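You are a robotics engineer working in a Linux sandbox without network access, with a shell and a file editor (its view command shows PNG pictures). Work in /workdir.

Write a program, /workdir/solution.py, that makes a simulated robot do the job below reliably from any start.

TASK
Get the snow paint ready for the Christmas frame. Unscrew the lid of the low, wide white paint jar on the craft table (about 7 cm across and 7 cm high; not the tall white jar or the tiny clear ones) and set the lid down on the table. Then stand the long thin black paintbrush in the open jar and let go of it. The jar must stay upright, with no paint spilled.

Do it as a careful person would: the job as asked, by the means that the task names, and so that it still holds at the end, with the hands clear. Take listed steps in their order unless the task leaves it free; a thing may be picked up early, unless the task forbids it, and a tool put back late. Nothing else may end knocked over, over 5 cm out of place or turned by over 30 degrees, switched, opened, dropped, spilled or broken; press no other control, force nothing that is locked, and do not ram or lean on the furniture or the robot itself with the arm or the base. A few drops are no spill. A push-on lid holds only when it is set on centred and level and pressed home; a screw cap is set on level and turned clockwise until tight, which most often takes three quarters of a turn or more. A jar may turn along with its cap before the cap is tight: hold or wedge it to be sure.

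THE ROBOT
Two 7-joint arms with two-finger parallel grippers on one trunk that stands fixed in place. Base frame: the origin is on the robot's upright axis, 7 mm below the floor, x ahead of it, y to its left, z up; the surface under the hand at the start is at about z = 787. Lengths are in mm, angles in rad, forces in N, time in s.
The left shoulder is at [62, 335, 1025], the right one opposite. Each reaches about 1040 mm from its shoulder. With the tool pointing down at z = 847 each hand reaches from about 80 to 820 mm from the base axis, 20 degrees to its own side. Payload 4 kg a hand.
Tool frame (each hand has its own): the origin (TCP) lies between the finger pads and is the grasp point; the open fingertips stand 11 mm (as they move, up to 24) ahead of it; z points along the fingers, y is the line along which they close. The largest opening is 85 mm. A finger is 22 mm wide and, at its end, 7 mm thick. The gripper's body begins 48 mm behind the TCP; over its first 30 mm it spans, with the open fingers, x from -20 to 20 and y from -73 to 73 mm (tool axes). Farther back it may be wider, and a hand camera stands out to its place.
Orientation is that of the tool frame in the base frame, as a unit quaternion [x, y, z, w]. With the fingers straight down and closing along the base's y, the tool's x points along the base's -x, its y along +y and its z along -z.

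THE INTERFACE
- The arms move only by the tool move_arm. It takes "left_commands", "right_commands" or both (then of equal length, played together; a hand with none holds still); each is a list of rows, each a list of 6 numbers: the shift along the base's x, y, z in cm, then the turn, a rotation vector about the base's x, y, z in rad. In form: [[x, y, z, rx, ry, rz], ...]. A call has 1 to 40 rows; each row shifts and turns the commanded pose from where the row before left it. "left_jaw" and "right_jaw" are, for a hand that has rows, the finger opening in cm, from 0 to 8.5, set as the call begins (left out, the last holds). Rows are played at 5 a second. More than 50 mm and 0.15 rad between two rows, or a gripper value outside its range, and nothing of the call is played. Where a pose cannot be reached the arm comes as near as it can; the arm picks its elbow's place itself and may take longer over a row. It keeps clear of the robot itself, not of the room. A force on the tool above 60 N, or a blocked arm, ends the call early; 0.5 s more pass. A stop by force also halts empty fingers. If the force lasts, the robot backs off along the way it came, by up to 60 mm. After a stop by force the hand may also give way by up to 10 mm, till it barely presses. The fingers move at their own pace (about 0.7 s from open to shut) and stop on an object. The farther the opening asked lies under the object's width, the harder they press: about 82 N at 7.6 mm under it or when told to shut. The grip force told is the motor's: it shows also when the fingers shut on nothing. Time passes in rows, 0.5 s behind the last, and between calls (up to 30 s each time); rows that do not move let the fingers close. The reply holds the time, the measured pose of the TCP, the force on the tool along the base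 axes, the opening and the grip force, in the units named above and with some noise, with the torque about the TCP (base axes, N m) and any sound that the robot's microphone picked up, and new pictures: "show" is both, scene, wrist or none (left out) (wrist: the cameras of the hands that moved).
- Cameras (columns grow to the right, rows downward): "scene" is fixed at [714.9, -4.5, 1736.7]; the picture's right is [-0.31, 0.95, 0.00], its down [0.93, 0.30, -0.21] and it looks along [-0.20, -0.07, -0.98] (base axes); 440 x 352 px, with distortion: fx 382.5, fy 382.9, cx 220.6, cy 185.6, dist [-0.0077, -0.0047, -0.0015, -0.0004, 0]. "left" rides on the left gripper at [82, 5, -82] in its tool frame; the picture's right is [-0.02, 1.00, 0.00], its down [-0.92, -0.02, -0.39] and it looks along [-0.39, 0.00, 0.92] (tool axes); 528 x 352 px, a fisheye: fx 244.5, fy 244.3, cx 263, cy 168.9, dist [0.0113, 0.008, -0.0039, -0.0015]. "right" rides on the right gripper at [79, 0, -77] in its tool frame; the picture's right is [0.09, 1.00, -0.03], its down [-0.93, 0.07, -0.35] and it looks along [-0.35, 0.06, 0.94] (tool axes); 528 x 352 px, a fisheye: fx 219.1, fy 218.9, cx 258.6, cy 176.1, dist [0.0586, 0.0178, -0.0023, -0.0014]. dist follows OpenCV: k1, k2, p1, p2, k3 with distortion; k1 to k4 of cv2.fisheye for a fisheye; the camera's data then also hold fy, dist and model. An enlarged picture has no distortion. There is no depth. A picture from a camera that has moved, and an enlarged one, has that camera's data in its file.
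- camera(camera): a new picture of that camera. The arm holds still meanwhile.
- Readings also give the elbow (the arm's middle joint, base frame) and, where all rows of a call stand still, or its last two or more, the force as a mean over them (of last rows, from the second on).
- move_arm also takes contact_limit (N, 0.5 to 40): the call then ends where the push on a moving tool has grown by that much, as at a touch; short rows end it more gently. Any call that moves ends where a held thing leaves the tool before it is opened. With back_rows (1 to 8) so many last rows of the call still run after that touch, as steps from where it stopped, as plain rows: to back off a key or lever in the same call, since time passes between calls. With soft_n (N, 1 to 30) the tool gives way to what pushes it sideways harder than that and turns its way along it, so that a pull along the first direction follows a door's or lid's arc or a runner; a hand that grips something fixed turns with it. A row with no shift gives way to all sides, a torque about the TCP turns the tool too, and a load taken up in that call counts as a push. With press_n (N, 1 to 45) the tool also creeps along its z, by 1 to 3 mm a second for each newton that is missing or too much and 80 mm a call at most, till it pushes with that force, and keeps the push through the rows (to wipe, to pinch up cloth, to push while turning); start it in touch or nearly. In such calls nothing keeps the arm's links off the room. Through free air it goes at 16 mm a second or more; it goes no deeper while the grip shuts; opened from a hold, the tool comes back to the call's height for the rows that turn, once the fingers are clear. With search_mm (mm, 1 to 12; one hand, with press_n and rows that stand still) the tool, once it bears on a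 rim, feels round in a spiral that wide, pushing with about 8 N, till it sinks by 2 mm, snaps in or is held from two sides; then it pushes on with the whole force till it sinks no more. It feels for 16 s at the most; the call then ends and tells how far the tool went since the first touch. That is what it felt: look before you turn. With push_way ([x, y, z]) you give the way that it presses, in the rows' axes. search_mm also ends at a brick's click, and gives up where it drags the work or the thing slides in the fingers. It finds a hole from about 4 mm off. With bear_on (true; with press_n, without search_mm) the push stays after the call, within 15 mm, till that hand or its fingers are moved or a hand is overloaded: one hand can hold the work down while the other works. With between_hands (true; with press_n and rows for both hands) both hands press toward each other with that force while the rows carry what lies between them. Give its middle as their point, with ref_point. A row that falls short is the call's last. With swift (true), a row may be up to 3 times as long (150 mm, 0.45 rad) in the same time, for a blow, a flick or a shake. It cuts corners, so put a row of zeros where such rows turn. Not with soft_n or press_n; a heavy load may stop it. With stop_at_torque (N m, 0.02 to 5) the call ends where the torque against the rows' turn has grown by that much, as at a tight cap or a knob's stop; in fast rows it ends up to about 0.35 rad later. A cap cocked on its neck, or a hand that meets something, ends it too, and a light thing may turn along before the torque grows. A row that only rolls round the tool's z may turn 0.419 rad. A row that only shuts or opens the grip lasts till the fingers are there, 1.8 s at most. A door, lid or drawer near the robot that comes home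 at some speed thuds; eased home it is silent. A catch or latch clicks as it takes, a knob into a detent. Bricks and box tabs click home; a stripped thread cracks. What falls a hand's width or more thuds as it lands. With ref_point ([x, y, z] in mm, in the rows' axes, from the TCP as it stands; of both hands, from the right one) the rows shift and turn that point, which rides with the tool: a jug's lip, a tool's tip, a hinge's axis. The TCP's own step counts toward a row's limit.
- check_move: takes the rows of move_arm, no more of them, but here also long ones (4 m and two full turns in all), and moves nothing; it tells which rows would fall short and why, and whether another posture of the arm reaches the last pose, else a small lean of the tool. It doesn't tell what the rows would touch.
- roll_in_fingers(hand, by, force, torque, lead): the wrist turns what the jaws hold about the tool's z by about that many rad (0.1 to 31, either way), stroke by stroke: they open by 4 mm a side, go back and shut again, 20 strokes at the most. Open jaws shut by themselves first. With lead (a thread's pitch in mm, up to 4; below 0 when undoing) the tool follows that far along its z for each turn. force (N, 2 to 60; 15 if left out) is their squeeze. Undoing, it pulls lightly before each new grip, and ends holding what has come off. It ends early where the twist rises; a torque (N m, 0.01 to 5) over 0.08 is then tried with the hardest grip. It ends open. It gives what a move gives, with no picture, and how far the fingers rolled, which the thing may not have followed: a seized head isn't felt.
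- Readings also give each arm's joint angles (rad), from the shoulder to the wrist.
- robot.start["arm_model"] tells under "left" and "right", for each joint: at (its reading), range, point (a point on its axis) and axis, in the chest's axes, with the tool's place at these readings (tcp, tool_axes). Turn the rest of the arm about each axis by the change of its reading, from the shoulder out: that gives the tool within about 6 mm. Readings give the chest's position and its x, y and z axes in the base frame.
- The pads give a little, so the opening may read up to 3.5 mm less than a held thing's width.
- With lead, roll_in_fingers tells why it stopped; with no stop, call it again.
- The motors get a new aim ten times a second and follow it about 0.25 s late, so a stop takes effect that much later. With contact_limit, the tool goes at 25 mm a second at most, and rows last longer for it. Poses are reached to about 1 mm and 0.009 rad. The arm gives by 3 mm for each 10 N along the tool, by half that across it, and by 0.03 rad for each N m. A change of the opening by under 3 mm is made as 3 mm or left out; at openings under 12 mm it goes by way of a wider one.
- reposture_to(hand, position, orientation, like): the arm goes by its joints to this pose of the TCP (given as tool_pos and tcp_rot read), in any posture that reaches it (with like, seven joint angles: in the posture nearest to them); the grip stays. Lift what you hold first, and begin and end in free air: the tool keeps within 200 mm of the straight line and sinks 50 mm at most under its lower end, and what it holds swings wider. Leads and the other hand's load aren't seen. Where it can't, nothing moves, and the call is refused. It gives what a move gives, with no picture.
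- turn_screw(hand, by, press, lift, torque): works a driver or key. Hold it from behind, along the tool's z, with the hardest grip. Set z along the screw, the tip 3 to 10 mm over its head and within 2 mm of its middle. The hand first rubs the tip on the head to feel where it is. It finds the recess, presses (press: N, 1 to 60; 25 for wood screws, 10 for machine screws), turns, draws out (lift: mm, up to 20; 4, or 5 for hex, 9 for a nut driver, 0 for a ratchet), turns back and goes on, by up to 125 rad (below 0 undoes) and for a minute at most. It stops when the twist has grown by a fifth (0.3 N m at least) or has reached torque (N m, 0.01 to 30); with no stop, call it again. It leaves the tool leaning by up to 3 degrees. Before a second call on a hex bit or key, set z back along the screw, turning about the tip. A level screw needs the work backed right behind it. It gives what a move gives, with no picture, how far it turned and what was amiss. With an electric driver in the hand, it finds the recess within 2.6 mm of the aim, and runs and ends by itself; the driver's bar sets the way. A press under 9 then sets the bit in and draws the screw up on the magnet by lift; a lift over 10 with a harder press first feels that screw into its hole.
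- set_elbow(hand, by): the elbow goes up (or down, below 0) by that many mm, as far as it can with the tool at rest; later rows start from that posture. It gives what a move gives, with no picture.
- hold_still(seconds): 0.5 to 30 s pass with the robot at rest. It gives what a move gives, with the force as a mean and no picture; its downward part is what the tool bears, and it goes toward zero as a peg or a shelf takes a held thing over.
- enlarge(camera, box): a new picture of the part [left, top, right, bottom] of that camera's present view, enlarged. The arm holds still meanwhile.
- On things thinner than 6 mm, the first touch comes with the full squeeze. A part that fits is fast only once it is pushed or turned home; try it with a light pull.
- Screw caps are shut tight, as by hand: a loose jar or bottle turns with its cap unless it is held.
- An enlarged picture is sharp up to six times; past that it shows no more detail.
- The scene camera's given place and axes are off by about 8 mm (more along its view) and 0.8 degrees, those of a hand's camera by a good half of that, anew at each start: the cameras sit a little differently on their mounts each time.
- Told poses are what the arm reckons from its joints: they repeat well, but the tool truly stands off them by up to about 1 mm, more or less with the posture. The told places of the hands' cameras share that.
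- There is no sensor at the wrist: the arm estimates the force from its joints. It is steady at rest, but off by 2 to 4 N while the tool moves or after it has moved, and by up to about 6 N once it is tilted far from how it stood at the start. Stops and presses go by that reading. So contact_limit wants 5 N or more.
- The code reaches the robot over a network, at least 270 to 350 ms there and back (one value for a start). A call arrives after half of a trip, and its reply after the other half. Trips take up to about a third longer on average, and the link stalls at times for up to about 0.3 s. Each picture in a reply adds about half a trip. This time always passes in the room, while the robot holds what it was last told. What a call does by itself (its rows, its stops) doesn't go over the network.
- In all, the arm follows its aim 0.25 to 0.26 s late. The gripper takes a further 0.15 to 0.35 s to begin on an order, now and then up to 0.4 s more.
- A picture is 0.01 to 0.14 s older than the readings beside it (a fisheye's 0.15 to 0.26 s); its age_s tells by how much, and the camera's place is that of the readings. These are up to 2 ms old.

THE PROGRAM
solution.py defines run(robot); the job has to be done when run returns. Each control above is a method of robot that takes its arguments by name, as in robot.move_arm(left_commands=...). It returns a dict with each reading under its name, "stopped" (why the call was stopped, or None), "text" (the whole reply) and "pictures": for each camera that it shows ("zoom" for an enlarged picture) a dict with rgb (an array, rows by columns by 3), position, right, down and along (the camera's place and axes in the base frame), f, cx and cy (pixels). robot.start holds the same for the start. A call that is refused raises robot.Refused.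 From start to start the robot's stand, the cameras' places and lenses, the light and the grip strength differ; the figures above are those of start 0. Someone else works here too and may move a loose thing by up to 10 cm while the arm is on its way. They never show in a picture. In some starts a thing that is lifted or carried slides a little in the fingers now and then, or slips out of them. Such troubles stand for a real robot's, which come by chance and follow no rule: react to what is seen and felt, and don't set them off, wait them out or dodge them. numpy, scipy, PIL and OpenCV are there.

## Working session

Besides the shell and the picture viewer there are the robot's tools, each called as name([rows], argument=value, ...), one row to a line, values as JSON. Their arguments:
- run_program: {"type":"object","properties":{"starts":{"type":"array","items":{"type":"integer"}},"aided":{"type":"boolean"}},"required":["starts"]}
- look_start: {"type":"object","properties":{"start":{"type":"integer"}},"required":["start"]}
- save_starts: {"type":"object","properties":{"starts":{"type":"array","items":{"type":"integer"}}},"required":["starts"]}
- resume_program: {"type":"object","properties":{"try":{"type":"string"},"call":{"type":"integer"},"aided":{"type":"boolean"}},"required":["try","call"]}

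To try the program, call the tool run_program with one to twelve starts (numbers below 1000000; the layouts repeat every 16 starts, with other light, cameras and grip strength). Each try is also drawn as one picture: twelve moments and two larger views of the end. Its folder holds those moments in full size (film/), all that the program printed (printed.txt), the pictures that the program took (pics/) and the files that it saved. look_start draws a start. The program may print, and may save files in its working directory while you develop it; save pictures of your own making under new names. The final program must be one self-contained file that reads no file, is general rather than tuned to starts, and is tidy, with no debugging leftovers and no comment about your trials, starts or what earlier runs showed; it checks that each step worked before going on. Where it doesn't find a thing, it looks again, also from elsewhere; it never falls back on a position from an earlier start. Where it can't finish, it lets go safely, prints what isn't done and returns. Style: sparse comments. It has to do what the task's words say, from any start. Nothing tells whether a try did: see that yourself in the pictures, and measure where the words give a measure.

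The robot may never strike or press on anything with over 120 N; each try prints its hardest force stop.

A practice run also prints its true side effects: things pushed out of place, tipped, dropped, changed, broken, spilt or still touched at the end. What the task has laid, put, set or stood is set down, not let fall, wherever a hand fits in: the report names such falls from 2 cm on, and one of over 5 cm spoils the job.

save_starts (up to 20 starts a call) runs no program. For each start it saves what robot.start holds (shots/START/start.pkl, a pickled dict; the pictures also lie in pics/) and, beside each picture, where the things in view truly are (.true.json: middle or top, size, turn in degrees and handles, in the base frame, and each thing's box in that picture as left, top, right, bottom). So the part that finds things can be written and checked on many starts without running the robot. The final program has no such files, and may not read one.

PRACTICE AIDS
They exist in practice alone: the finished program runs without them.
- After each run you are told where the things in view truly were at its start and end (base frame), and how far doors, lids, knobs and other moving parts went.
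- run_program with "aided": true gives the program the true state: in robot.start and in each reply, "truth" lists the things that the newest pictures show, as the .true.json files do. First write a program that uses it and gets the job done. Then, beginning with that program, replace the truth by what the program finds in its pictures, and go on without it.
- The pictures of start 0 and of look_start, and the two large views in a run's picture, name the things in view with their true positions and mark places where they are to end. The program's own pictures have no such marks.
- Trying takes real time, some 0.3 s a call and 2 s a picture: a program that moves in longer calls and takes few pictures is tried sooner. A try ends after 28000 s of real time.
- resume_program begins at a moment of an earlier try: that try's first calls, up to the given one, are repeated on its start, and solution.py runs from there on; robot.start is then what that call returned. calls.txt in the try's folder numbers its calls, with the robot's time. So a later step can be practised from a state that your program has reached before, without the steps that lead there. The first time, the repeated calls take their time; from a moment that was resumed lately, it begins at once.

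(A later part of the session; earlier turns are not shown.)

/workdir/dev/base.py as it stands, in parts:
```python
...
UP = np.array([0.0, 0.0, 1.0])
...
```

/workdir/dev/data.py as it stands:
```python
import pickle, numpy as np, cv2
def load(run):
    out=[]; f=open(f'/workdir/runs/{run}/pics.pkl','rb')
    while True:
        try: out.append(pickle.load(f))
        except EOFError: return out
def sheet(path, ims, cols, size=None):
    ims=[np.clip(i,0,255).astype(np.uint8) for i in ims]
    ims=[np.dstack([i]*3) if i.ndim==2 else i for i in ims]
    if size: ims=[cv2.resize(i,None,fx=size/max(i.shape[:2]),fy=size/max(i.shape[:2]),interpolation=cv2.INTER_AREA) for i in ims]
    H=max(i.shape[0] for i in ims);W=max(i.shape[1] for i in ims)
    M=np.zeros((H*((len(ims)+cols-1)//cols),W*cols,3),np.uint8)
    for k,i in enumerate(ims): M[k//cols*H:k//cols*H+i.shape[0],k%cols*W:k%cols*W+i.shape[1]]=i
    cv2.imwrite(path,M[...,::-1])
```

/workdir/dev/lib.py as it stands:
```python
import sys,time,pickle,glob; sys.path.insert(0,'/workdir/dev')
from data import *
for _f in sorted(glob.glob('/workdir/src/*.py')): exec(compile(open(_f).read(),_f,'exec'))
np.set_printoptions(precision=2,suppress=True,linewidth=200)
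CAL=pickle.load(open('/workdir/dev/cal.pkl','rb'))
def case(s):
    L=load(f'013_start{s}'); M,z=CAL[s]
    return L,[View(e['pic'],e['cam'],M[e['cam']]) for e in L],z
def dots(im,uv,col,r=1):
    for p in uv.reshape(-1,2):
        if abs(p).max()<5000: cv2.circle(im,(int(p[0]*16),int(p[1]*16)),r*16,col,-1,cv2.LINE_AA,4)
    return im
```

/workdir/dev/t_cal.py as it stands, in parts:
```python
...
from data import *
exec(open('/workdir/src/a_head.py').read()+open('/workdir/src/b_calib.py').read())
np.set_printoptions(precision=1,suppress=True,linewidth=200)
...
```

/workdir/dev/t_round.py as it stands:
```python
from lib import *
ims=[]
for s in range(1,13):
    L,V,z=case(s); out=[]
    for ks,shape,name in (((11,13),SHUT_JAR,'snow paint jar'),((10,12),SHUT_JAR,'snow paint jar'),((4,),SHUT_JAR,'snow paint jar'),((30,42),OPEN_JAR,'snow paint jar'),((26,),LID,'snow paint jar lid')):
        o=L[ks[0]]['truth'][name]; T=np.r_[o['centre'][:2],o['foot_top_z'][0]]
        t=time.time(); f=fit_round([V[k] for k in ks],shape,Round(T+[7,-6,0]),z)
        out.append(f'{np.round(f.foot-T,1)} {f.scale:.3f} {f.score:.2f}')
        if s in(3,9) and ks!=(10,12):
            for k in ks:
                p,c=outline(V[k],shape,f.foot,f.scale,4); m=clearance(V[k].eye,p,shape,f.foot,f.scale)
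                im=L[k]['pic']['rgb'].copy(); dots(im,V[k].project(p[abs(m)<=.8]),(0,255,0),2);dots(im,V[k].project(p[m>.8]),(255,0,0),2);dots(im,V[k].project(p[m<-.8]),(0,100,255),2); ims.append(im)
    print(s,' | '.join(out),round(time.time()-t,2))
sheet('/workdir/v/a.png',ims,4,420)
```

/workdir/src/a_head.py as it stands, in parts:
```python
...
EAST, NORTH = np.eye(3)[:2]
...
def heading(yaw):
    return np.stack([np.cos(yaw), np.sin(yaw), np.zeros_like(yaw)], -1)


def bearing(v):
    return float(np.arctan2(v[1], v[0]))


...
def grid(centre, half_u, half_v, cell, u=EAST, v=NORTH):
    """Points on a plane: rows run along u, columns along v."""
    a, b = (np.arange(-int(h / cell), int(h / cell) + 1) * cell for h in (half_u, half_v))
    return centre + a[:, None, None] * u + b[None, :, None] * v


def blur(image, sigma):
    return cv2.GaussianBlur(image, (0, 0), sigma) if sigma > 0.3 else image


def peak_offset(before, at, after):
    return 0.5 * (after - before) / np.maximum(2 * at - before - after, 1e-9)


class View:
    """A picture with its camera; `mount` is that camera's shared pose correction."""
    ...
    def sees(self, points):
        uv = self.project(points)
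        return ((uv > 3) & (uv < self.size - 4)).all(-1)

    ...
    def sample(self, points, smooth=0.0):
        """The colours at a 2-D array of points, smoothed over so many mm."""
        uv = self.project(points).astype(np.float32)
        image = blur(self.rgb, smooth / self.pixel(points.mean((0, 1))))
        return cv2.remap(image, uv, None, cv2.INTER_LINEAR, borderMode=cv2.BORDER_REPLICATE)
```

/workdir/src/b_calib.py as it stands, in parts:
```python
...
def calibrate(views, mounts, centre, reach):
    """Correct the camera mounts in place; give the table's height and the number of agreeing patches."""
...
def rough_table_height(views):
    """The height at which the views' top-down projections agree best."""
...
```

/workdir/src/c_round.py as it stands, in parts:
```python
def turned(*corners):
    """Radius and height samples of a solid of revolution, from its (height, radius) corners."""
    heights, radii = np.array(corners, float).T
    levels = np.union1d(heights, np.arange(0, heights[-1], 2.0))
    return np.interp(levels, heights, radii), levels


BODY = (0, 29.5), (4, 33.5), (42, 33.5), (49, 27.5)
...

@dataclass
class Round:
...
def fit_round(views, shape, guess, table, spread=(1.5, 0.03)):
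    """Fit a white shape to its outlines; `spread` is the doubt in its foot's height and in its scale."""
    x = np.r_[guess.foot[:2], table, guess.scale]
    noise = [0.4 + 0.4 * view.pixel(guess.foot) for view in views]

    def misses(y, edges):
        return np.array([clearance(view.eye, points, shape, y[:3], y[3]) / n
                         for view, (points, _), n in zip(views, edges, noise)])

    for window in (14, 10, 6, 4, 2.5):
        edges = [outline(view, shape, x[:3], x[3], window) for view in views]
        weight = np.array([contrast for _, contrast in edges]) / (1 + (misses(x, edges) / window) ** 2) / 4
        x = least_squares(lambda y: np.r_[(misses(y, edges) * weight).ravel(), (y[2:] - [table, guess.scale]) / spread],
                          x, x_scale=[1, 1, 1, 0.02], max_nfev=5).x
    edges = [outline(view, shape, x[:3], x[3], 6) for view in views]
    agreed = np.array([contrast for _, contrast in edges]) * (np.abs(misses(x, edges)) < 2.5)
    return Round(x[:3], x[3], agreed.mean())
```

```bash
cd /workdir && python3 - <<'EOF'
p='src/c_round.py'; s=open(p).read()
a=s.index('BODY ='); b=s.index('@dataclass')
s=s[:a]+'''BODY = (0, 27.5), (10, 34.2), (41, 34.2), (50, 27.2)
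SHUT_JAR = turned(*BODY, (51, 32), (65.3, 32), (66.3, 31))
OPEN_JAR = turned(*BODY, (56.2, 27.2))
LID_TOP = turned((14, 32), (15.5, 31.5))


'''+s[b:]
s=s.replace('np.arange(0, heights[-1], 2.0)','np.arange(heights[0], heights[-1], 2.0)')
s=s.replace('''    return Round(x[:3], x[3], agreed.mean())
''','''    best_views = np.sort(agreed.mean(1))[-2:]
    return Round(x[:3], x[3], best_views.mean() - 4 * max(0, abs(x[3] - 1) - 0.06))


def find_round(views, shape, centre, reach, spread=(1.5, 0.03)):
    """Fits of the shape to the white blobs near the centre, the best first."""
    points = grid(centre + UP * shape[1][-1], reach, reach, 3.0)
    fits = []
    for view in views:
        white = ndimage.minimum_filter(view.sample(points, 1.5).min(-1), 5)
        blob = (blur(white, 4) - blur(white, 12)) * view.sees(points)
        peaks = (blob == ndimage.maximum_filter(blob, 15)) & (blob > 0)
        for spot in points[peaks][np.argsort(-blob[peaks])[:4]]:
            if not any(gap(spot, fit.foot) < 8 for fit in fits):
                fits.append(fit_round(views, shape, Round(spot), centre[2], spread))
    return sorted(fits, key=lambda fit: -fit.score)
''')
open(p,'w').write(s)
EOF
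cat > dev/t_find.py <<'EOF'
from lib import *
import json
out={}
for s in range(20):
    st=pickle.load(open(f'/workdir/shots/{s}/start.pkl','rb')); T={}
    for f in glob.glob(f'/workdir/shots/{s}/pics/*.true.json'):
        for o in json.load(open(f))['things']: T[o['name']]=o
    J=np.r_[T['snow paint jar']['centre'][:2],T['snow paint jar']['foot_top_z'][0]]
    M={n:np.zeros(6) for n in('scene','left','right')}; V=[View(st['pictures'][n],n,M[n]) for n in M]
    z=rough_table_height(V)
    for r in (40,10): z,n=calibrate(V,M,np.array([600,0,z]),r)
    t=time.time(); F=find_round(V,SHUT_JAR,np.array([600,0,z]),450,(5,0.03))
    G=[f for f in F if gap(f.foot,J)>20]
    print(s,F[0].foot-J,round(F[0].scale,3),round(F[0].score,2),'| other',G[0].foot,round(G[0].scale,2),round(G[0].score,2),round(time.time()-t,1))
EOF
cd dev && python3 t_round.py; python3 t_find.py
```

```text
0 [-2.92 -0.12  4.54] 0.992 0.91 | other [ 710.08 -158.49  791.07] 1.1 0.39 4.7
1 [-3.15  3.68  3.63] 1.004 0.93 | other [707.17 -54.42 777.06] 1.08 0.66 4.9
2 [-0.88 -1.71  4.02] 1.0 0.94 | other [ 751.85 -291.02  784.95] 1.02 0.45 4.8
3 [ 2.76 -2.39 -1.75] 1.009 0.96 | other [ 771.34 -187.63  787.58] 1.0 0.57 4.8
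4 [-1.03 -1.08  3.37] 0.996 0.93 | other [ 806.98 -193.5   793.64] 1.02 0.45 4.6
5 [-1.33  0.48  1.62] 0.998 0.91 | other [ 775.52 -119.8   780.96] 1.03 0.53 5.4
6 [ 1.35 -1.31 -1.9 ] 1.013 0.93 | other [792.73 338.56 780.49] 0.95 0.38 4.4
7 [ 3.69  1.43 -2.33] 1.011 0.92 | other [715.03 -36.89 787.29] 1.03 0.27 4.5
8 [ 2.26  3.26 -0.25] 1.008 0.9 | other [ 805.02 -100.82  789.92] 0.97 0.34 4.2
9 [1.58 2.53 2.53] 1.006 0.97 | other [699.11 295.37 773.26] 0.99 0.33 4.3
10 [-5.48  0.6  10.83] 0.997 0.94 | other [ 791.64 -106.74  787.69] 1.05 0.57 4.4
11 [-0.49  1.31 -1.63] 1.002 0.98 | other [750.66 -88.69 782.25] 1.03 0.5 4.4
12 [-0.03 -0.75 -0.52] 0.996 0.98 | other [ 723.51 -165.95  771.15] 1.05 0.55 4.1
13 [-3.29  0.56  0.63] 1.002 0.94 | other [ 781.64 -116.27  786.54] 1.01 0.41 4.3
14 [-2.97  2.48 -0.88] 0.999 0.97 | other [ 816.04 -230.84  777.78] 1.03 0.41 4.3
15 [-3.25  1.27 -1.38] 1.004 0.92 | other [788.93 -86.11 787.36] 1.01 0.39 4.7
16 [ 4.   -0.65 -6.51] 1.007 1.0 | other [731.94 206.7  777.77] 0.99 0.34 4.4
17 [ 0.   -2.97 -2.57] 1.005 0.97 | other [711.08 -63.47 773.05] 1.07 0.62 4.3
18 [1.01 1.12 3.27] 1.002 0.95 | other [ 752.79 -287.7   784.97] 1.0 0.49 4.0
19 [ 1.84  0.2  -8.26] 1.017 0.98 | other [ 768.23 -187.75  781.98] 1.03 0.59 4.3Traceback (most recent call last):
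  File "/workdir/dev/t_round.py", line 5, in <module>
    for ks,shape,name in (((11,13),SHUT_JAR,'snow paint jar'),((10,12),SHUT_JAR,'snow paint jar'),((4,),SHUT_JAR,'snow paint jar'),((30,42),OPEN_JAR,'snow paint jar'),((26,),LID,'snow paint jar lid')):
                                                                                                                                                                              ^^^
NameError: name 'LID' is not defined
```

```bash
cd /workdir/dev && sed -i 's/,LID,/,LID_TOP,/' t_round.py && python3 t_round.py | head -4; cat > t_strip.py <<'EOF'
from lib import *
rows=[]
for s in range(1,13):
    L,V,z=case(s); o=L[33]['truth']['fine paintbrush']; y=np.radians(o['yaw']); c=np.r_[o['centre'][:2],z+3]
    rows.append(np.hstack([V[k].sample(grid(c,17,100,0.5,heading(y+np.pi/2),heading(y))) for k in (0,6,34,35)]))
im=np.vstack(rows); im=255*(im/255)**0.7
sheet('/workdir/v/a.png',[im],1)
EOF
python3 t_strip.py
```

```text
1 [-1.1  1.1  0.7] 0.997 0.98 | [-0.4  1.   0.9] 1.000 0.96 | [0.1 1.  0.5] 0.998 1.00 | [-0.8 -0.6  0.5] 0.998 0.93 | [-1.8 -0.5  0.5] 0.999 0.93 0.04
2 [-0.8  0.4 -0.2] 1.000 0.98 | [0.1 0.  0.5] 1.003 0.94 | [ 0.2  0.4 -0.1] 1.000 1.00 | [-0.6 -0.5 -0.1] 1.000 0.96 | [-0.4 -0.4 -0. ] 1.004 0.89 0.04
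3 [-0.7  0.  -1.3] 0.998 0.98 | [ 0.2 -0.3 -1. ] 1.001 0.94 | [ 0.4  0.2 -1.3] 1.000 0.96 | [ 0.1 -1.1 -1.6] 1.000 0.96 | [-0.9 -0.4 -1.3] 0.999 0.99 0.04
4 [-1.4 -0.2 -0.5] 0.998 0.97 | [-0.8 -0.2 -0.4] 1.003 0.90 | [-0.6 -0.3 -0.8] 1.002 0.99 | [-0.2 -1.  -0.8] 1.001 0.93 | [-1.1 -0.6 -0.8] 0.998 0.94 0.04
```

View /workdir/v/a.png

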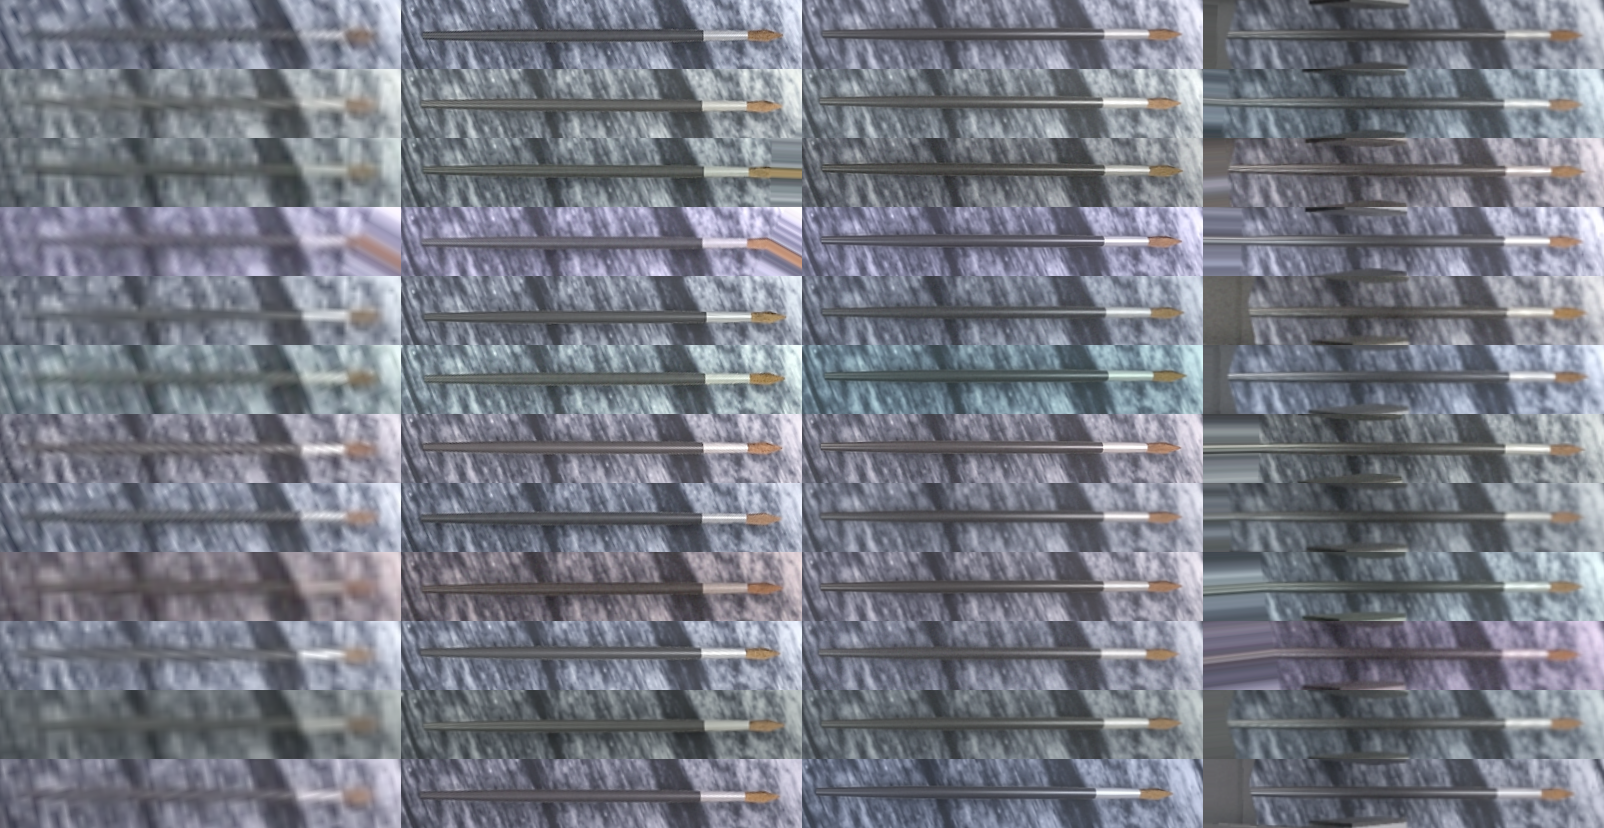

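```bash
cd /workdir && cat > src/d_brush.py <<'EOF'

BRISTLES, FERRULE, BRUSH_LENGTH, BRUSH_RADIUS = 16, 39, 180, 3.0


@dataclass
class Brush:
    tip: np.ndarray
    way: np.ndarray  # from the handle toward the tip
    score: float = 0.0

    def at(self, from_tip):
        return self.tip - from_tip * self.way


def brush_likeness(light, warmth, cell):
    """For each cell, how well it fits the tip of a brush that points down the rows."""
    def stretch(image, begin, end, aside=0):
        mean = cv2.blur(image, (1, int((end - begin) / cell) | 1))
        shift = np.float32([[1, 0, aside / cell], [0, 1, (begin + end) / 2 / cell]])
        return cv2.warpAffine(mean, shift, image.shape[::-1])

    light, warmth = (cv2.blur(image, (int(3 / cell) | 1, 1)) for image in (light, warmth))
    dark = np.clip(np.minimum(*(stretch(light, -3, 3, side) for side in (-5.5, 5.5))) - light, -0.4, 0.5)
    brown = warmth - np.maximum(*(stretch(warmth, -1, 1, side) for side in (-7, 7)))
    handle = stretch(dark, FERRULE, BRUSH_LENGTH) / 0.25
    ferrule = stretch(light, BRISTLES, FERRULE) - stretch(light, FERRULE, FERRULE + 23)
    bristles = np.minimum(stretch(brown, 3, BRISTLES),
                          stretch(warmth, 3, BRISTLES) - stretch(warmth, BRISTLES, FERRULE)) / 0.5
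    return np.prod([np.tanh(np.maximum(part, 0.05)) for part in (handle, ferrule, bristles)], 0)


def match_brush(view, centre, half_u, half_v, cell, angles, u=EAST, v=NORTH):
    """The best brush for each angle on the plane through the centre, the best first."""
    points = grid(centre, half_u, half_v, cell, u, v)
    rgb = np.log(view.sample(points, cell / 2) + 10)
    rgb[~view.sees(points)] = np.median(rgb, (0, 1))
    middle = np.array(points.shape[:2]) // 2
    found = []
    for angle in angles:
        spin = cv2.getRotationMatrix2D(middle[::-1].tolist(), -np.degrees(angle), 1)
        red, green, blue = cv2.split(cv2.warpAffine(rgb, spin, points.shape[1::-1], borderMode=cv2.BORDER_REPLICATE))
        likeness = brush_likeness((red + green + blue) / 3, red - blue, cell)
        along, aside = (np.unravel_index(likeness.argmax(), likeness.shape) - middle) * cell
        way, side = np.cos(angle) * u + np.sin(angle) * v, np.cos(angle) * v - np.sin(angle) * u
        found.append(Brush(centre + along * way + aside * side, way, likeness.max()))
    return sorted(found, key=lambda brush: -brush.score)


def fit_brush(view, guess, normal=UP):
    """The brush near a guess, on the plane with that normal."""
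    for half_u, half_v, cell, swing in ((130, 80, 1.0, 0.6), (105, 18, 0.5, 0.03)):
        guess = match_brush(view, guess.at(BRUSH_LENGTH / 2), half_u, half_v, cell, np.linspace(-swing, swing, 61),
                            guess.way, np.cross(normal, guess.way))[0]
    return guess


def brush_candidates(view, centre, reach):
    apart = []
    for brush in match_brush(view, centre + BRUSH_RADIUS * UP, reach, reach, 1.6, np.radians(np.arange(0, 360, 1.5))):
        if all(gap(brush.tip, other.tip) > 30 for other in apart):
            apart.append(brush)
    return apart[:3]

EOF
cat > dev/t_brush.py <<'EOF'
from lib import *
for s in range(1,13):
    L,V,z=case(s); o=L[33]['truth']['fine paintbrush']; y=np.radians(o['yaw']); B=Brush(np.r_[o['centre'][:2],z+3]+90*heading(y),heading(y))
    out=[]
    for k in (0,2,9,10,29,33):
        t=time.time(); C=brush_candidates(V[k],np.array([700,0,z]),350); dt=time.time()-t
        out.append(f'{k}:'+','.join(f"{'*' if gap(c.tip,B.tip)<15 and c.way@B.way>.99 else ''}{c.score:.2f}" for c in C))
    for k in (6,34,35):
        t=time.time(); f=fit_brush(V[k],Brush(B.tip+[8,9,0],heading(y+.1))); d=f.at(105)-B.at(105)
        out.append(f'| {f.score:.2f} a{d@B.way:.1f} s{np.cross(B.way,d)[2]:.1f} {np.degrees(bearing(f.way)-y):.1f}')
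    print(s,*out,round(dt,1),round(time.time()-t,1))
EOF
cd dev && python3 t_brush.py
```

```text
1 0:*0.13,0.06,0.06 2:*0.07,0.04,0.03 9:*0.09,0.03,0.03 10:*0.16,0.03,0.03 29:*0.19,0.03,0.03 33:*0.19,0.04,0.04 | 0.42 a-0.5 s1.4 -0.3 | 0.35 a-1.0 s0.8 -0.2 | 0.27 a0.9 s17.2 -10.3 2.3 0.3
2 0:0.07,*0.05,0.03 2:0.10,*0.08,0.07 9:0.16,*0.09,0.03 10:*0.19,0.07,0.05 29:*0.25,0.05,0.03 33:*0.06,0.05,0.05 | 0.26 a-1.3 s2.4 -0.4 | 0.21 a-1.8 s0.7 0.5 | 0.27 a0.3 s16.6 -10.0 2.3 0.3
3 0:0.19,*0.12,0.07 2:*0.04,0.03,0.03 9:0.16,*0.14,0.07 10:*0.09,0.03,0.03 29:*0.19,0.06,0.03 33:0.22,*0.13,0.07 | 0.20 a-2.3 s1.4 -0.5 | 0.23 a-0.8 s-0.3 0.5 | 0.24 a1.2 s16.0 -10.4 2.0 0.3
4 0:0.03,0.03,0.03 2:*0.04,0.03,0.03 9:*0.16,0.05,0.03 10:*0.13,0.03,0.03 29:*0.16,0.03,0.03 33:*0.10,0.09,0.07 | 0.26 a-3.1 s2.4 -0.8 | 0.27 a-1.3 s0.8 0.3 | 0.26 a0.5 s16.8 -10.3 2.0 0.3
5 0:0.12,*0.11,0.10 2:*0.07,0.06,0.05 9:0.15,*0.07,0.04 10:*0.14,0.06,0.05 29:*0.26,0.06,0.05 33:*0.17,0.05,0.05 | 0.31 a0.9 s4.6 -0.3 | 0.26 a-0.1 s2.5 0.0 | 0.18 a0.4 s3.2 -0.7 2.0 0.3
6 0:0.12,*0.12,0.06 2:*0.12,0.09,0.04 9:0.12,0.09,0.07 10:*0.16,0.12,0.03 29:*0.25,0.08,0.05 33:*0.20,0.05,0.04 | 0.36 a0.3 s0.6 -0.4 | 0.38 a1.3 s-0.4 -0.3 | 0.33 a1.4 s1.0 -1.1 2.2 0.3
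7 0:0.07,0.05,0.04 2:0.05,0.04,*0.03 9:0.10,*0.10,0.07 10:0.12,*0.11,0.10 29:*0.18,0.10,0.05 33:*0.12,0.10,0.06 | 0.05 a-1.5 s-2.1 -0.5 | 0.20 a-1.5 s1.3 -0.1 | 0.21 a-0.3 s-14.1 9.2 2.1 0.3
8 0:*0.19,0.09,0.08 2:*0.06,0.03,0.03 9:0.11,0.06,0.04 10:*0.14,0.04,0.03 29:*0.12,0.06,0.05 33:0.14,*0.06,0.04 | 0.42 a-1.3 s2.5 -0.7 | 0.23 a-1.3 s0.8 0.3 | 0.25 a-0.4 s-16.5 10.0 2.2 0.3
9 0:*0.08,0.08,0.04 2:*0.14,0.04,0.03 9:0.09,*0.06,0.04 10:*0.10,0.05,0.03 29:*0.27,0.04,0.03 33:0.14,*0.12,0.08 | 0.30 a-1.0 s2.5 -0.7 | 0.32 a-1.2 s1.1 -0.3 | 0.24 a-2.0 s-16.9 10.7 2.2 0.3
10 0:0.07,*0.06,0.05 2:*0.04,0.03,0.02 9:*0.05,0.04,0.03 10:*0.07,0.04,0.03 29:*0.16,0.04,0.03 33:*0.09,0.05,0.04 | 0.13 a-2.2 s-2.4 0.0 | 0.21 a-2.7 s0.0 0.3 | 0.24 a-2.6 s-17.2 10.3 2.2 0.3
11 0:0.05,0.04,0.04 2:0.03,0.03,0.03 9:0.04,0.03,0.03 10:0.05,*0.04,0.03 29:*0.07,0.04,0.03 33:0.04,0.04,0.04 | 0.19 a0.3 s4.2 -1.4 | 0.10 a-1.4 s1.6 -0.1 | 0.29 a-0.4 s-15.9 9.5 2.3 0.3
12 0:0.09,0.09,0.08 2:*0.06,0.03,0.03 9:*0.07,0.04,0.03 10:*0.14,0.03,0.03 29:*0.15,0.03,0.02 33:*0.07,0.06,0.05 | 0.15 a-2.2 s2.5 0.2 | 0.17 a-5.7 s0.9 0.7 | 0.29 a-4.3 s-15.9 10.0 2.1 0.3
```

```bash
cd /workdir/dev && cat > t_fp.py <<'EOF'
from lib import *
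ims=[]
for s,k in ((2,9),(3,0),(3,9),(3,33),(5,0),(5,9),(6,0),(6,9),(7,10),(7,33),(8,33),(9,33),(12,0),(8,9)):
    L,V,z=case(s); o=L[33]['truth']['fine paintbrush']; y=np.radians(o['yaw']); B=Brush(np.r_[o['centre'][:2],z+3]+90*heading(y),heading(y))
    C=[c for c in brush_candidates(V[k],np.array([700,0,z]),350) if gap(c.tip,B.tip)>15 or c.way@B.way<.99][:2]
    for c in C:
        im=V[k].sample(grid(c.at(80),25,110,0.55,np.cross(UP,c.way),c.way)); im=(255*(im/255)**.7).astype(np.uint8).copy(); cv2.putText(im,f'{s} {k} {c.score:.2f}',(2,12),0,.4,(255,255,0)); ims.append(im)
sheet('/workdir/v/a.png',ims,4)
EOF
python3 t_fp.py
```

```text
(no output)
```

View /workdir/v/a.png

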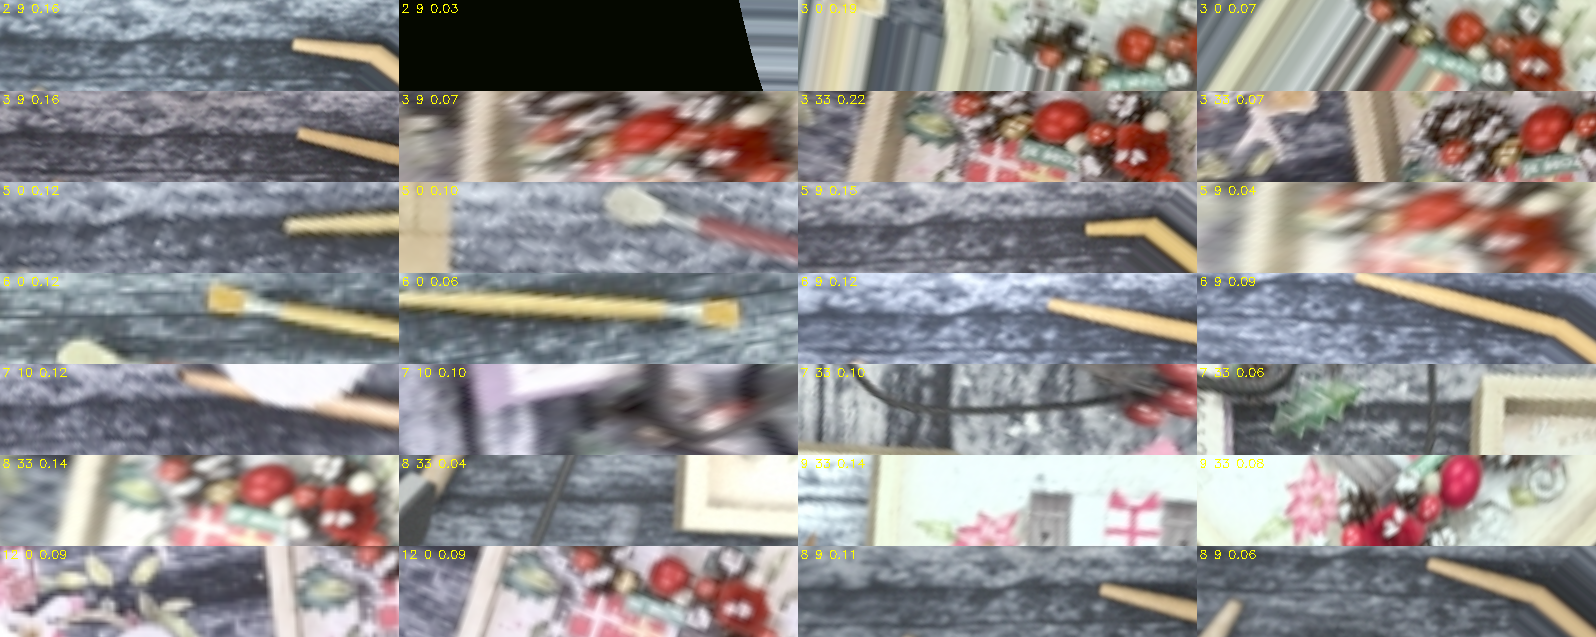

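```bash
cd /workdir && python3 - <<'EOF'
p='src/d_brush.py'; s=open(p).read()
a=s.index('    light, warmth = (cv2.blur'); b=s.index('def match_brush')
s=s[:a]+'''    def beside(image, pick, aside):
        return pick(stretch(image, -2, 2, -aside), stretch(image, -2, 2, aside))

    light, warmth = (cv2.blur(image, (int(3 / cell) | 1, 1)) for image in (light, warmth))
    shade, hue = (stretch(image, FERRULE + 4, BRUSH_LENGTH - 30) for image in (light, warmth))
    uneven = np.sqrt(np.abs(stretch(light ** 2, FERRULE + 4, BRUSH_LENGTH - 30) - shade ** 2))
    dark = stretch(np.clip(beside(light, np.minimum, 5.5) - light, -0.3, 0.5), FERRULE, BRUSH_LENGTH)
    handle = 3 * dark + np.log((beside(uneven, np.minimum, 6) + 0.05) / (uneven + 0.05))
    ferrule_hue = stretch(warmth, BRISTLES, FERRULE)
    ferrule = (stretch(light, BRISTLES, FERRULE) - np.maximum(shade, stretch(light, FERRULE, FERRULE + 23))
               - np.abs(ferrule_hue - hue))
    around = [beside(stretch(warmth, 3, BRISTLES), np.maximum, 7), ferrule_hue, stretch(warmth, -12, -3)]
    bristles = 2 * (stretch(warmth, 3, BRISTLES) - np.max(around, 0))
    return np.prod([np.tanh(np.maximum(part, 0.02)) for part in (handle, ferrule, bristles)], 0)


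'''+s[b:]
open(p,'w').write(s)
EOF
cd dev && python3 t_brush.py
```

```text
1 0:*0.25,0.16,0.14 2:0.11,*0.09,0.08 9:*0.17,0.04,0.03 10:*0.16,0.15,0.07 29:*0.15,0.04,0.04 33:*0.22,0.12,0.08 | 0.58 a-0.5 s0.3 0.0 | 0.37 a-1.0 s1.3 0.0 | 0.27 a-1.0 s2.5 -0.7 3.2 0.4
2 0:*0.17,0.04,0.03 2:*0.10,0.09,0.06 9:*0.12,0.09,0.06 10:0.20,0.19,*0.18 29:*0.21,0.05,0.04 33:0.15,*0.13,0.13 | 0.53 a-1.3 s1.3 0.0 | 0.31 a-1.8 s0.6 0.5 | 0.14 a-0.8 s1.9 -0.4 3.3 0.4
3 0:*0.19,0.09,0.08 2:0.10,*0.08,0.07 9:*0.21,0.08,0.06 10:*0.13,0.09,0.07 29:*0.19,0.07,0.04 33:*0.21,0.13,0.07 | 0.42 a-1.3 s0.3 -0.1 | 0.36 a-0.8 s-0.3 0.5 | 0.27 a-0.3 s0.9 -0.4 3.5 0.4
4 0:0.07,0.07,0.07 2:0.14,0.13,0.13 9:*0.24,0.12,0.07 10:*0.15,0.13,0.11 29:*0.14,0.11,0.06 33:0.24,*0.18,0.12 | 0.41 a-2.3 s1.4 -0.3 | 0.35 a-1.3 s0.8 0.3 | 0.18 a-0.8 s1.6 -1.0 3.3 0.4
5 0:0.25,*0.25,0.12 2:*0.11,0.09,0.07 9:*0.18,0.06,0.05 10:*0.16,0.09,0.06 29:*0.20,0.06,0.06 33:*0.28,0.22,0.16 | 0.55 a0.9 s3.5 0.0 | 0.35 a-0.1 s2.5 0.0 | 0.00 a-95.0 s-83.8 14.3 3.2 0.4
6 0:*0.26,0.09,0.08 2:*0.14,0.11,0.08 9:*0.13,0.06,0.05 10:*0.18,0.14,0.08 29:*0.23,0.08,0.07 33:*0.25,0.13,0.07 | 0.60 a0.3 s0.1 -0.3 | 0.45 a1.3 s-0.4 -0.3 | 0.31 a1.4 s1.0 -1.1 3.3 0.4
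7 0:*0.24,0.09,0.06 2:0.09,0.06,0.05 9:*0.14,0.09,0.04 10:*0.12,0.06,0.05 29:*0.17,0.05,0.04 33:*0.20,0.20,0.12 | 0.42 a-0.5 s-0.3 0.3 | 0.34 a-1.5 s0.7 0.2 | 0.20 a-0.5 s2.4 -0.5 3.3 0.4
8 0:*0.29,0.21,0.11 2:0.18,*0.09,0.06 9:*0.07,0.03,0.03 10:*0.16,0.12,0.09 29:*0.10,0.10,0.09 33:*0.12,0.10,0.05 | 0.52 a-1.3 s2.0 -0.5 | 0.30 a-1.3 s0.8 0.3 | 0.03 a-101.1 s-82.8 12.4 3.2 0.4
9 0:*0.16,0.16,0.13 2:*0.19,0.17,0.15 9:*0.09,0.07,0.03 10:*0.13,0.12,0.10 29:*0.24,0.10,0.07 33:0.17,0.17,*0.17 | 0.53 a-0.6 s1.9 -0.5 | 0.39 a-1.2 s1.6 -0.3 | 0.23 a-0.5 s2.6 -1.1 3.1 0.4
10 0:*0.23,0.07,0.05 2:*0.08,0.06,0.06 9:0.14,*0.12,0.05 10:0.11,*0.11,0.09 29:*0.14,0.07,0.06 33:*0.17,0.06,0.05 | 0.46 a-1.7 s-1.5 0.3 | 0.35 a-2.7 s0.0 0.4 | 0.17 a-1.6 s1.5 -0.7 3.3 0.4
11 0:*0.17,0.13,0.06 2:0.07,0.05,0.05 9:*0.06,0.03,0.02 10:0.07,*0.06,0.06 29:*0.08,0.05,0.04 33:*0.11,0.08,0.06 | 0.49 a0.2 s2.1 -1.0 | 0.27 a-1.4 s1.1 0.0 | 0.07 a-99.3 s-87.1 15.2 3.3 0.4
12 0:*0.24,0.15,0.14 2:0.23,*0.11,0.11 9:*0.19,0.08,0.06 10:*0.19,0.09,0.05 29:*0.15,0.11,0.08 33:0.18,*0.13,0.09 | 0.54 a-2.2 s1.5 0.3 | 0.31 a-5.7 s1.1 0.5 | 0.11 a-97.9 s-83.7 14.3 3.4 0.4
```

```bash
cd /workdir/dev && sed -i 's/for s,k in (.*/for s,k in ((1,0),(1,10),(2,10),(2,33),(4,2),(4,33),(5,0),(5,33),(7,33),(8,0),(8,2),(9,2),(12,2),(12,33)):/' t_fp.py && python3 t_fp.py
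```

```text
(no output)
```

View /workdir/v/a.png

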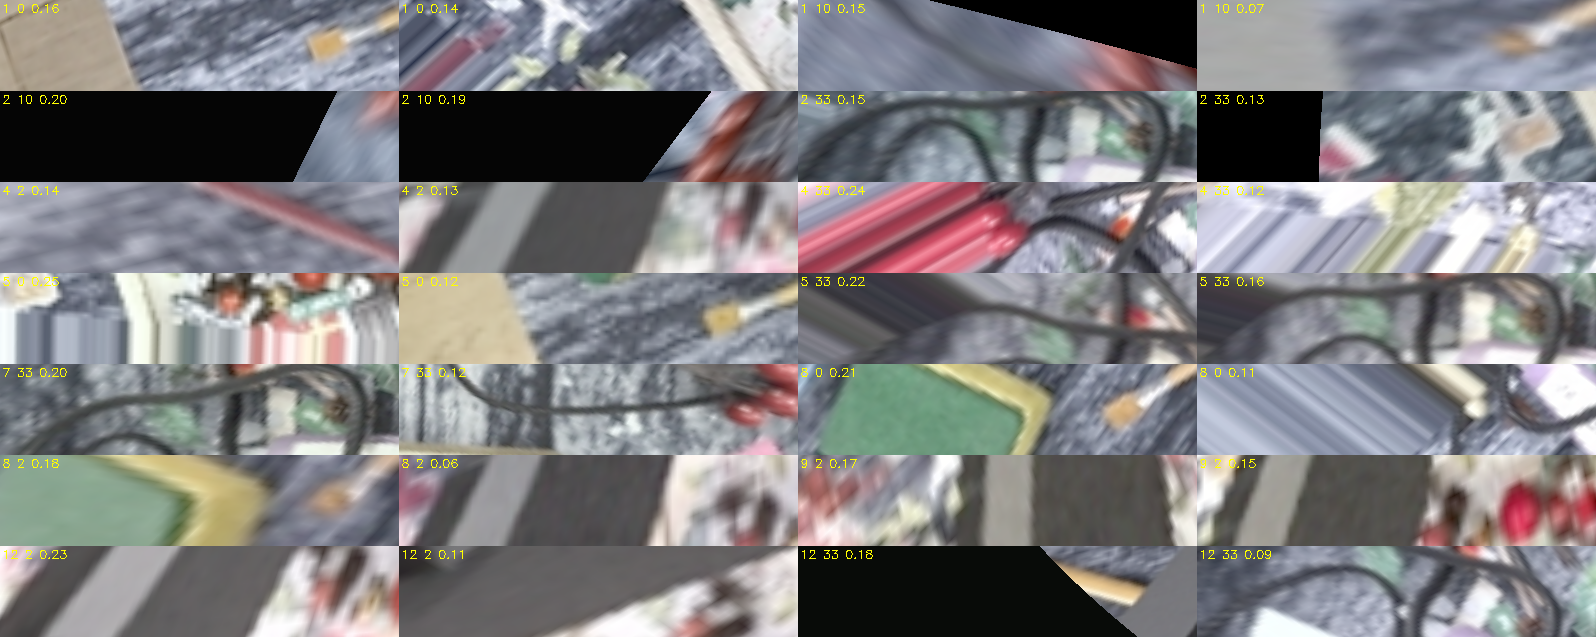

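```bash
cd /workdir/dev && cat > t_feat.py <<'EOF'
from lib import *
F={}
for s in range(1,13):
    L,V,z=case(s); o=L[33]['truth']['fine paintbrush']; y=np.radians(o['yaw']); B=Brush(np.r_[o['centre'][:2],z+3]+90*heading(y),heading(y))
    for k in (0,6,29,33,34,35):
        f=match_brush(V[k],B.at(90),105,12,0.5,np.linspace(-.02,.02,9),B.way,np.cross(UP,B.way))[0]
        P=f.tip-np.arange(-15,195)[:,None,None]*f.way+np.arange(-10,11)[None,:,None]*np.cross(UP,f.way)
        im=np.log(V[k].sample(P,.5)+10); g=im.mean(-1); w=im[...,0]-im[...,2]; gr=im[...,0]-im[...,1]
        S=lambda I,a,b,c=0:I[a+15:b+15,9+c:12+c].mean(1)
        h=S(g,43,150)
        F.setdefault(k,[]).append([h.std(),min(S(g,43,150,6).std(),S(g,43,150,-6).std()),S(g,43,100).std(),min(S(g,43,150,6).mean(),S(g,43,150,-6).mean())-h.mean(),S(g,16,39).mean()-h.mean(),S(g,18,37).std(),S(g,16,39).mean()-max(S(g,16,39,6).mean(),S(g,16,39,-6).mean()),S(w,16,39).mean()-S(w,43,150).mean(),S(w,3,16).mean()-S(w,16,39).mean(),S(gr,3,16).mean()-S(gr,16,39).mean(),S(g,3,16).mean()-h.mean()])
print('std sidestd std100 dark fer ferstd ferridge ferhue tipw tiprg tipg')
for k in F: A=np.array(F[k]); print(k,A.min(0),'\n  ',np.median(A,0),'\n  ',A.max(0))
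EOF
python3 t_feat.py
```

```text
std sidestd std100 dark fer ferstd ferridge ferhue tipw tiprg tipg
0 [ 0.03  0.21  0.03 -0.02  0.55  0.01  0.01  0.03  0.1   0.06  0.2 ] 
   [0.05 0.26 0.04 0.12 0.81 0.02 0.27 0.06 0.26 0.14 0.37] 
   [0.07 0.28 0.07 0.19 0.95 0.38 0.54 0.08 0.34 0.23 0.68]
6 [ 0.01  0.25  0.01 -0.03  0.91  0.01  0.23  0.01  0.52  0.21  0.27] 
   [0.02 0.26 0.02 0.11 0.95 0.01 0.35 0.05 0.58 0.28 0.42] 
   [0.08 0.28 0.05 0.34 1.04 0.02 0.56 0.07 0.73 0.32 0.69]
29 [ 0.04  0.09  0.03  0.07  0.73  0.02 -0.23  0.05  0.14  0.1   0.59] 
   [ 0.06  0.12  0.05  0.34  0.91  0.04 -0.16  0.08  0.22  0.13  0.72] 
   [ 0.1   0.15  0.05  0.5   1.02  0.07 -0.09  0.14  0.28  0.17  0.86]
33 [ 0.08  0.2   0.06  0.04  0.71  0.01  0.18 -0.    0.26  0.16  0.33] 
   [0.09 0.21 0.08 0.15 0.85 0.04 0.28 0.03 0.34 0.2  0.41] 
   [0.13 0.24 0.11 0.23 0.93 0.08 0.35 0.06 0.44 0.22 0.46]
34 [0.07 0.2  0.06 0.1  0.87 0.01 0.25 0.01 0.39 0.18 0.47] 
   [0.09 0.21 0.07 0.2  0.93 0.03 0.3  0.03 0.46 0.21 0.53] 
   [0.12 0.23 0.09 0.29 1.   0.04 0.37 0.07 0.6  0.26 0.58]
35 [0.15 0.19 0.14 0.11 0.95 0.01 0.22 0.02 0.38 0.21 0.51] 
   [0.16 0.22 0.16 0.15 1.05 0.03 0.31 0.07 0.5  0.24 0.59] 
   [0.18 0.25 0.18 0.27 1.15 0.03 0.43 0.1  0.54 0.28 0.67]
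```

```bash
cd /workdir && python3 - <<'EOF'
p='src/d_brush.py'; s=open(p).read()
a=s.index('def brush_likeness'); b=s.index('def fit_brush')
s=s[:a]+'''def brush_likeness(light, warmth, seen, cell):
    """For each cell, how well it fits the tip of a brush that points down the rows."""
    def mean(image, begin, end, aside=0):
        shift = np.float32([[1, 0, aside / cell], [0, 1, (begin + end) / 2 / cell]])
        return warp(cv2.blur(image, (1, int((end - begin) / cell) | 1)), shift)

    def deviation(begin, end):
        return np.sqrt(np.abs(mean(light ** 2, begin, end) - mean(light, begin, end) ** 2))

    def beside(image, pick, aside):
        return pick(mean(image, -2, 2, -aside), mean(image, -2, 2, aside))

    light, warmth = (cv2.blur(image, (int(3 / cell) | 1, 1)) for image in (light, warmth))
    shaft = FERRULE + 4, BRUSH_LENGTH - 30
    uneven = deviation(*shaft)
    dark = mean(np.clip(beside(light, np.minimum, 5.5) - light, -0.3, 0.5), FERRULE, BRUSH_LENGTH)
    handle = 3 * dark + np.log((beside(uneven, np.minimum, 6) + 0.05) / (uneven + 0.05))
    metal, brown = mean(warmth, BRISTLES, FERRULE), mean(warmth, 3, BRISTLES)
    ferrule = (mean(light, BRISTLES, FERRULE) - mean(light, FERRULE, FERRULE + 23)
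               - 2 * np.abs(metal - mean(warmth, *shaft)))
    bristles = 2.5 * (brown - np.max([beside(brown, np.maximum, 7), metal, mean(warmth, -12, -3)], 0))
    plain = np.exp(-(uneven / 0.35) ** 2 - (deviation(BRISTLES + 4, FERRULE - 4) / 0.2) ** 2)
    parts = [np.tanh(np.maximum(part, 0.02)) for part in (handle, ferrule, bristles)]
    return np.prod(parts, 0) * plain * mean(seen, 0, shaft[1]) ** 4


def match_brush(view, centre, half_u, half_v, cell, angles, u=EAST, v=NORTH):
    """The best brush for each angle on the plane through the centre, the best first."""
    points = grid(centre, half_u, half_v, cell, u, v)
    red, green, blue = cv2.split(np.log(view.sample(points, cell / 2) + 10))
    layers = np.dstack([(red + green + blue) / 3, red - blue, view.sees(points)])
    middle = np.array(points.shape[:2]) // 2
    found = []
    for angle in angles:
        spin = cv2.getRotationMatrix2D(middle[::-1].tolist(), -np.degrees(angle), 1)
        likeness = brush_likeness(*cv2.split(warp(layers, spin)), cell)
        along, aside = (np.unravel_index(likeness.argmax(), likeness.shape) - middle) * cell
        way, side = np.cos(angle) * u + np.sin(angle) * v, np.cos(angle) * v - np.sin(angle) * u
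        found.append(Brush(centre + along * way + aside * side, way, likeness.max()))
    return sorted(found, key=lambda brush: -brush.score)


'''+s[b:]
open(p,'w').write(s)
p='src/a_head.py'; s=open(p).read()
s=s.replace('''def peak_offset''','''def warp(image, matrix):
    return cv2.warpAffine(image, matrix, image.shape[1::-1], borderMode=cv2.BORDER_REPLICATE)


def peak_offset''')
open(p,'w').write(s)
EOF
cd dev && python3 t_brush.py
```

```text
1 0:*0.27,0.04,0.03 2:*0.10,0.02,0.02 9:*0.19,0.03,0.02 10:*0.16,0.02,0.02 29:*0.14,0.02,0.01 33:*0.23,0.04,0.03 | 0.59 a-1.0 s0.3 0.0 | 0.37 a-1.5 s1.3 0.1 | 0.22 a-1.0 s2.4 -0.6 4.0 0.5
2 0:*0.19,0.03,0.02 2:*0.10,0.04,0.03 9:*0.13,0.03,0.03 10:*0.18,0.03,0.02 29:*0.20,0.02,0.02 33:*0.14,0.03,0.03 | 0.56 a-1.3 s1.3 0.0 | 0.31 a-1.8 s0.6 0.6 | 0.13 a-0.8 s2.4 -0.3 3.9 0.5
3 0:*0.22,0.02,0.02 2:*0.08,0.02,0.02 9:*0.23,0.03,0.02 10:*0.14,0.01,0.01 29:*0.20,0.02,0.02 33:*0.22,0.03,0.02 | 0.21 a0.3 s0.9 -1.5 | 0.37 a-0.8 s0.2 0.3 | 0.25 a-0.3 s0.9 -0.3 3.8 0.5
4 0:*0.20,0.04,0.04 2:*0.09,0.02,0.02 9:*0.26,0.07,0.06 10:*0.15,0.02,0.01 29:*0.16,0.01,0.01 33:*0.18,0.06,0.04 | 0.47 a-1.3 s1.4 -0.2 | 0.36 a-1.3 s1.3 0.2 | 0.15 a-1.3 s1.6 -1.0 3.5 0.5
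5 0:*0.27,0.02,0.02 2:*0.12,0.03,0.02 9:*0.20,0.03,0.02 10:*0.17,0.03,0.02 29:*0.22,0.02,0.01 33:*0.29,0.04,0.03 | 0.58 a0.9 s3.5 0.0 | 0.36 a-0.1 s2.5 0.1 | 0.16 a0.9 s2.4 0.2 3.8 0.5
6 0:*0.27,0.04,0.03 2:*0.14,0.05,0.05 9:*0.15,0.07,0.05 10:*0.19,0.02,0.02 29:*0.23,0.02,0.02 33:*0.22,0.05,0.04 | 0.60 a0.3 s0.1 -0.2 | 0.43 a0.8 s-0.5 0.1 | 0.25 a1.4 s0.9 -0.8 3.8 0.5
7 0:*0.26,0.03,0.02 2:*0.06,0.06,0.03 9:*0.17,0.03,0.02 10:*0.13,0.02,0.02 29:*0.18,0.02,0.02 33:*0.21,0.05,0.02 | 0.44 a-1.0 s-0.3 0.3 | 0.36 a-2.0 s0.7 0.3 | 0.22 a-1.0 s2.4 -0.5 3.9 0.5
8 0:*0.30,0.04,0.03 2:*0.10,0.04,0.02 9:*0.08,0.02,0.02 10:*0.17,0.02,0.01 29:*0.11,0.04,0.02 33:*0.11,0.03,0.02 | 0.53 a-1.3 s2.0 -0.4 | 0.30 a-1.8 s0.8 0.4 | 0.09 a0.2 s2.0 -0.6 3.6 0.5
9 0:*0.18,0.01,0.01 2:*0.21,0.02,0.02 9:*0.10,0.03,0.02 10:*0.11,0.09,0.03 29:*0.26,0.06,0.02 33:*0.18,0.04,0.02 | 0.56 a-1.1 s1.9 -0.5 | 0.40 a-1.2 s1.5 -0.1 | 0.22 a-1.0 s2.6 -1.1 3.6 0.5
10 0:*0.24,0.03,0.02 2:*0.08,0.02,0.02 9:*0.13,0.03,0.02 10:*0.12,0.02,0.01 29:*0.15,0.02,0.01 33:*0.17,0.03,0.01 | 0.46 a-2.2 s-1.4 0.0 | 0.36 a-2.7 s-0.0 0.5 | 0.14 a-1.6 s1.7 -1.1 3.8 0.5
11 0:*0.18,0.02,0.02 2:*0.04,0.01,0.01 9:*0.07,0.04,0.03 10:*0.07,0.02,0.01 29:*0.09,0.01,0.01 33:*0.12,0.05,0.02 | 0.53 a-0.3 s2.1 -1.1 | 0.28 a-1.4 s1.1 0.0 | 0.10 a-0.3 s2.1 -0.8 3.5 0.5
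12 0:*0.26,0.03,0.02 2:*0.12,0.05,0.05 9:*0.20,0.07,0.03 10:*0.21,0.02,0.01 29:*0.17,0.01,0.01 33:*0.14,0.04,0.02 | 0.55 a-2.2 s1.5 0.3 | 0.30 a-5.7 s1.1 0.5 | 0.08 a-5.3 s-0.6 2.1 3.5 0.5
```

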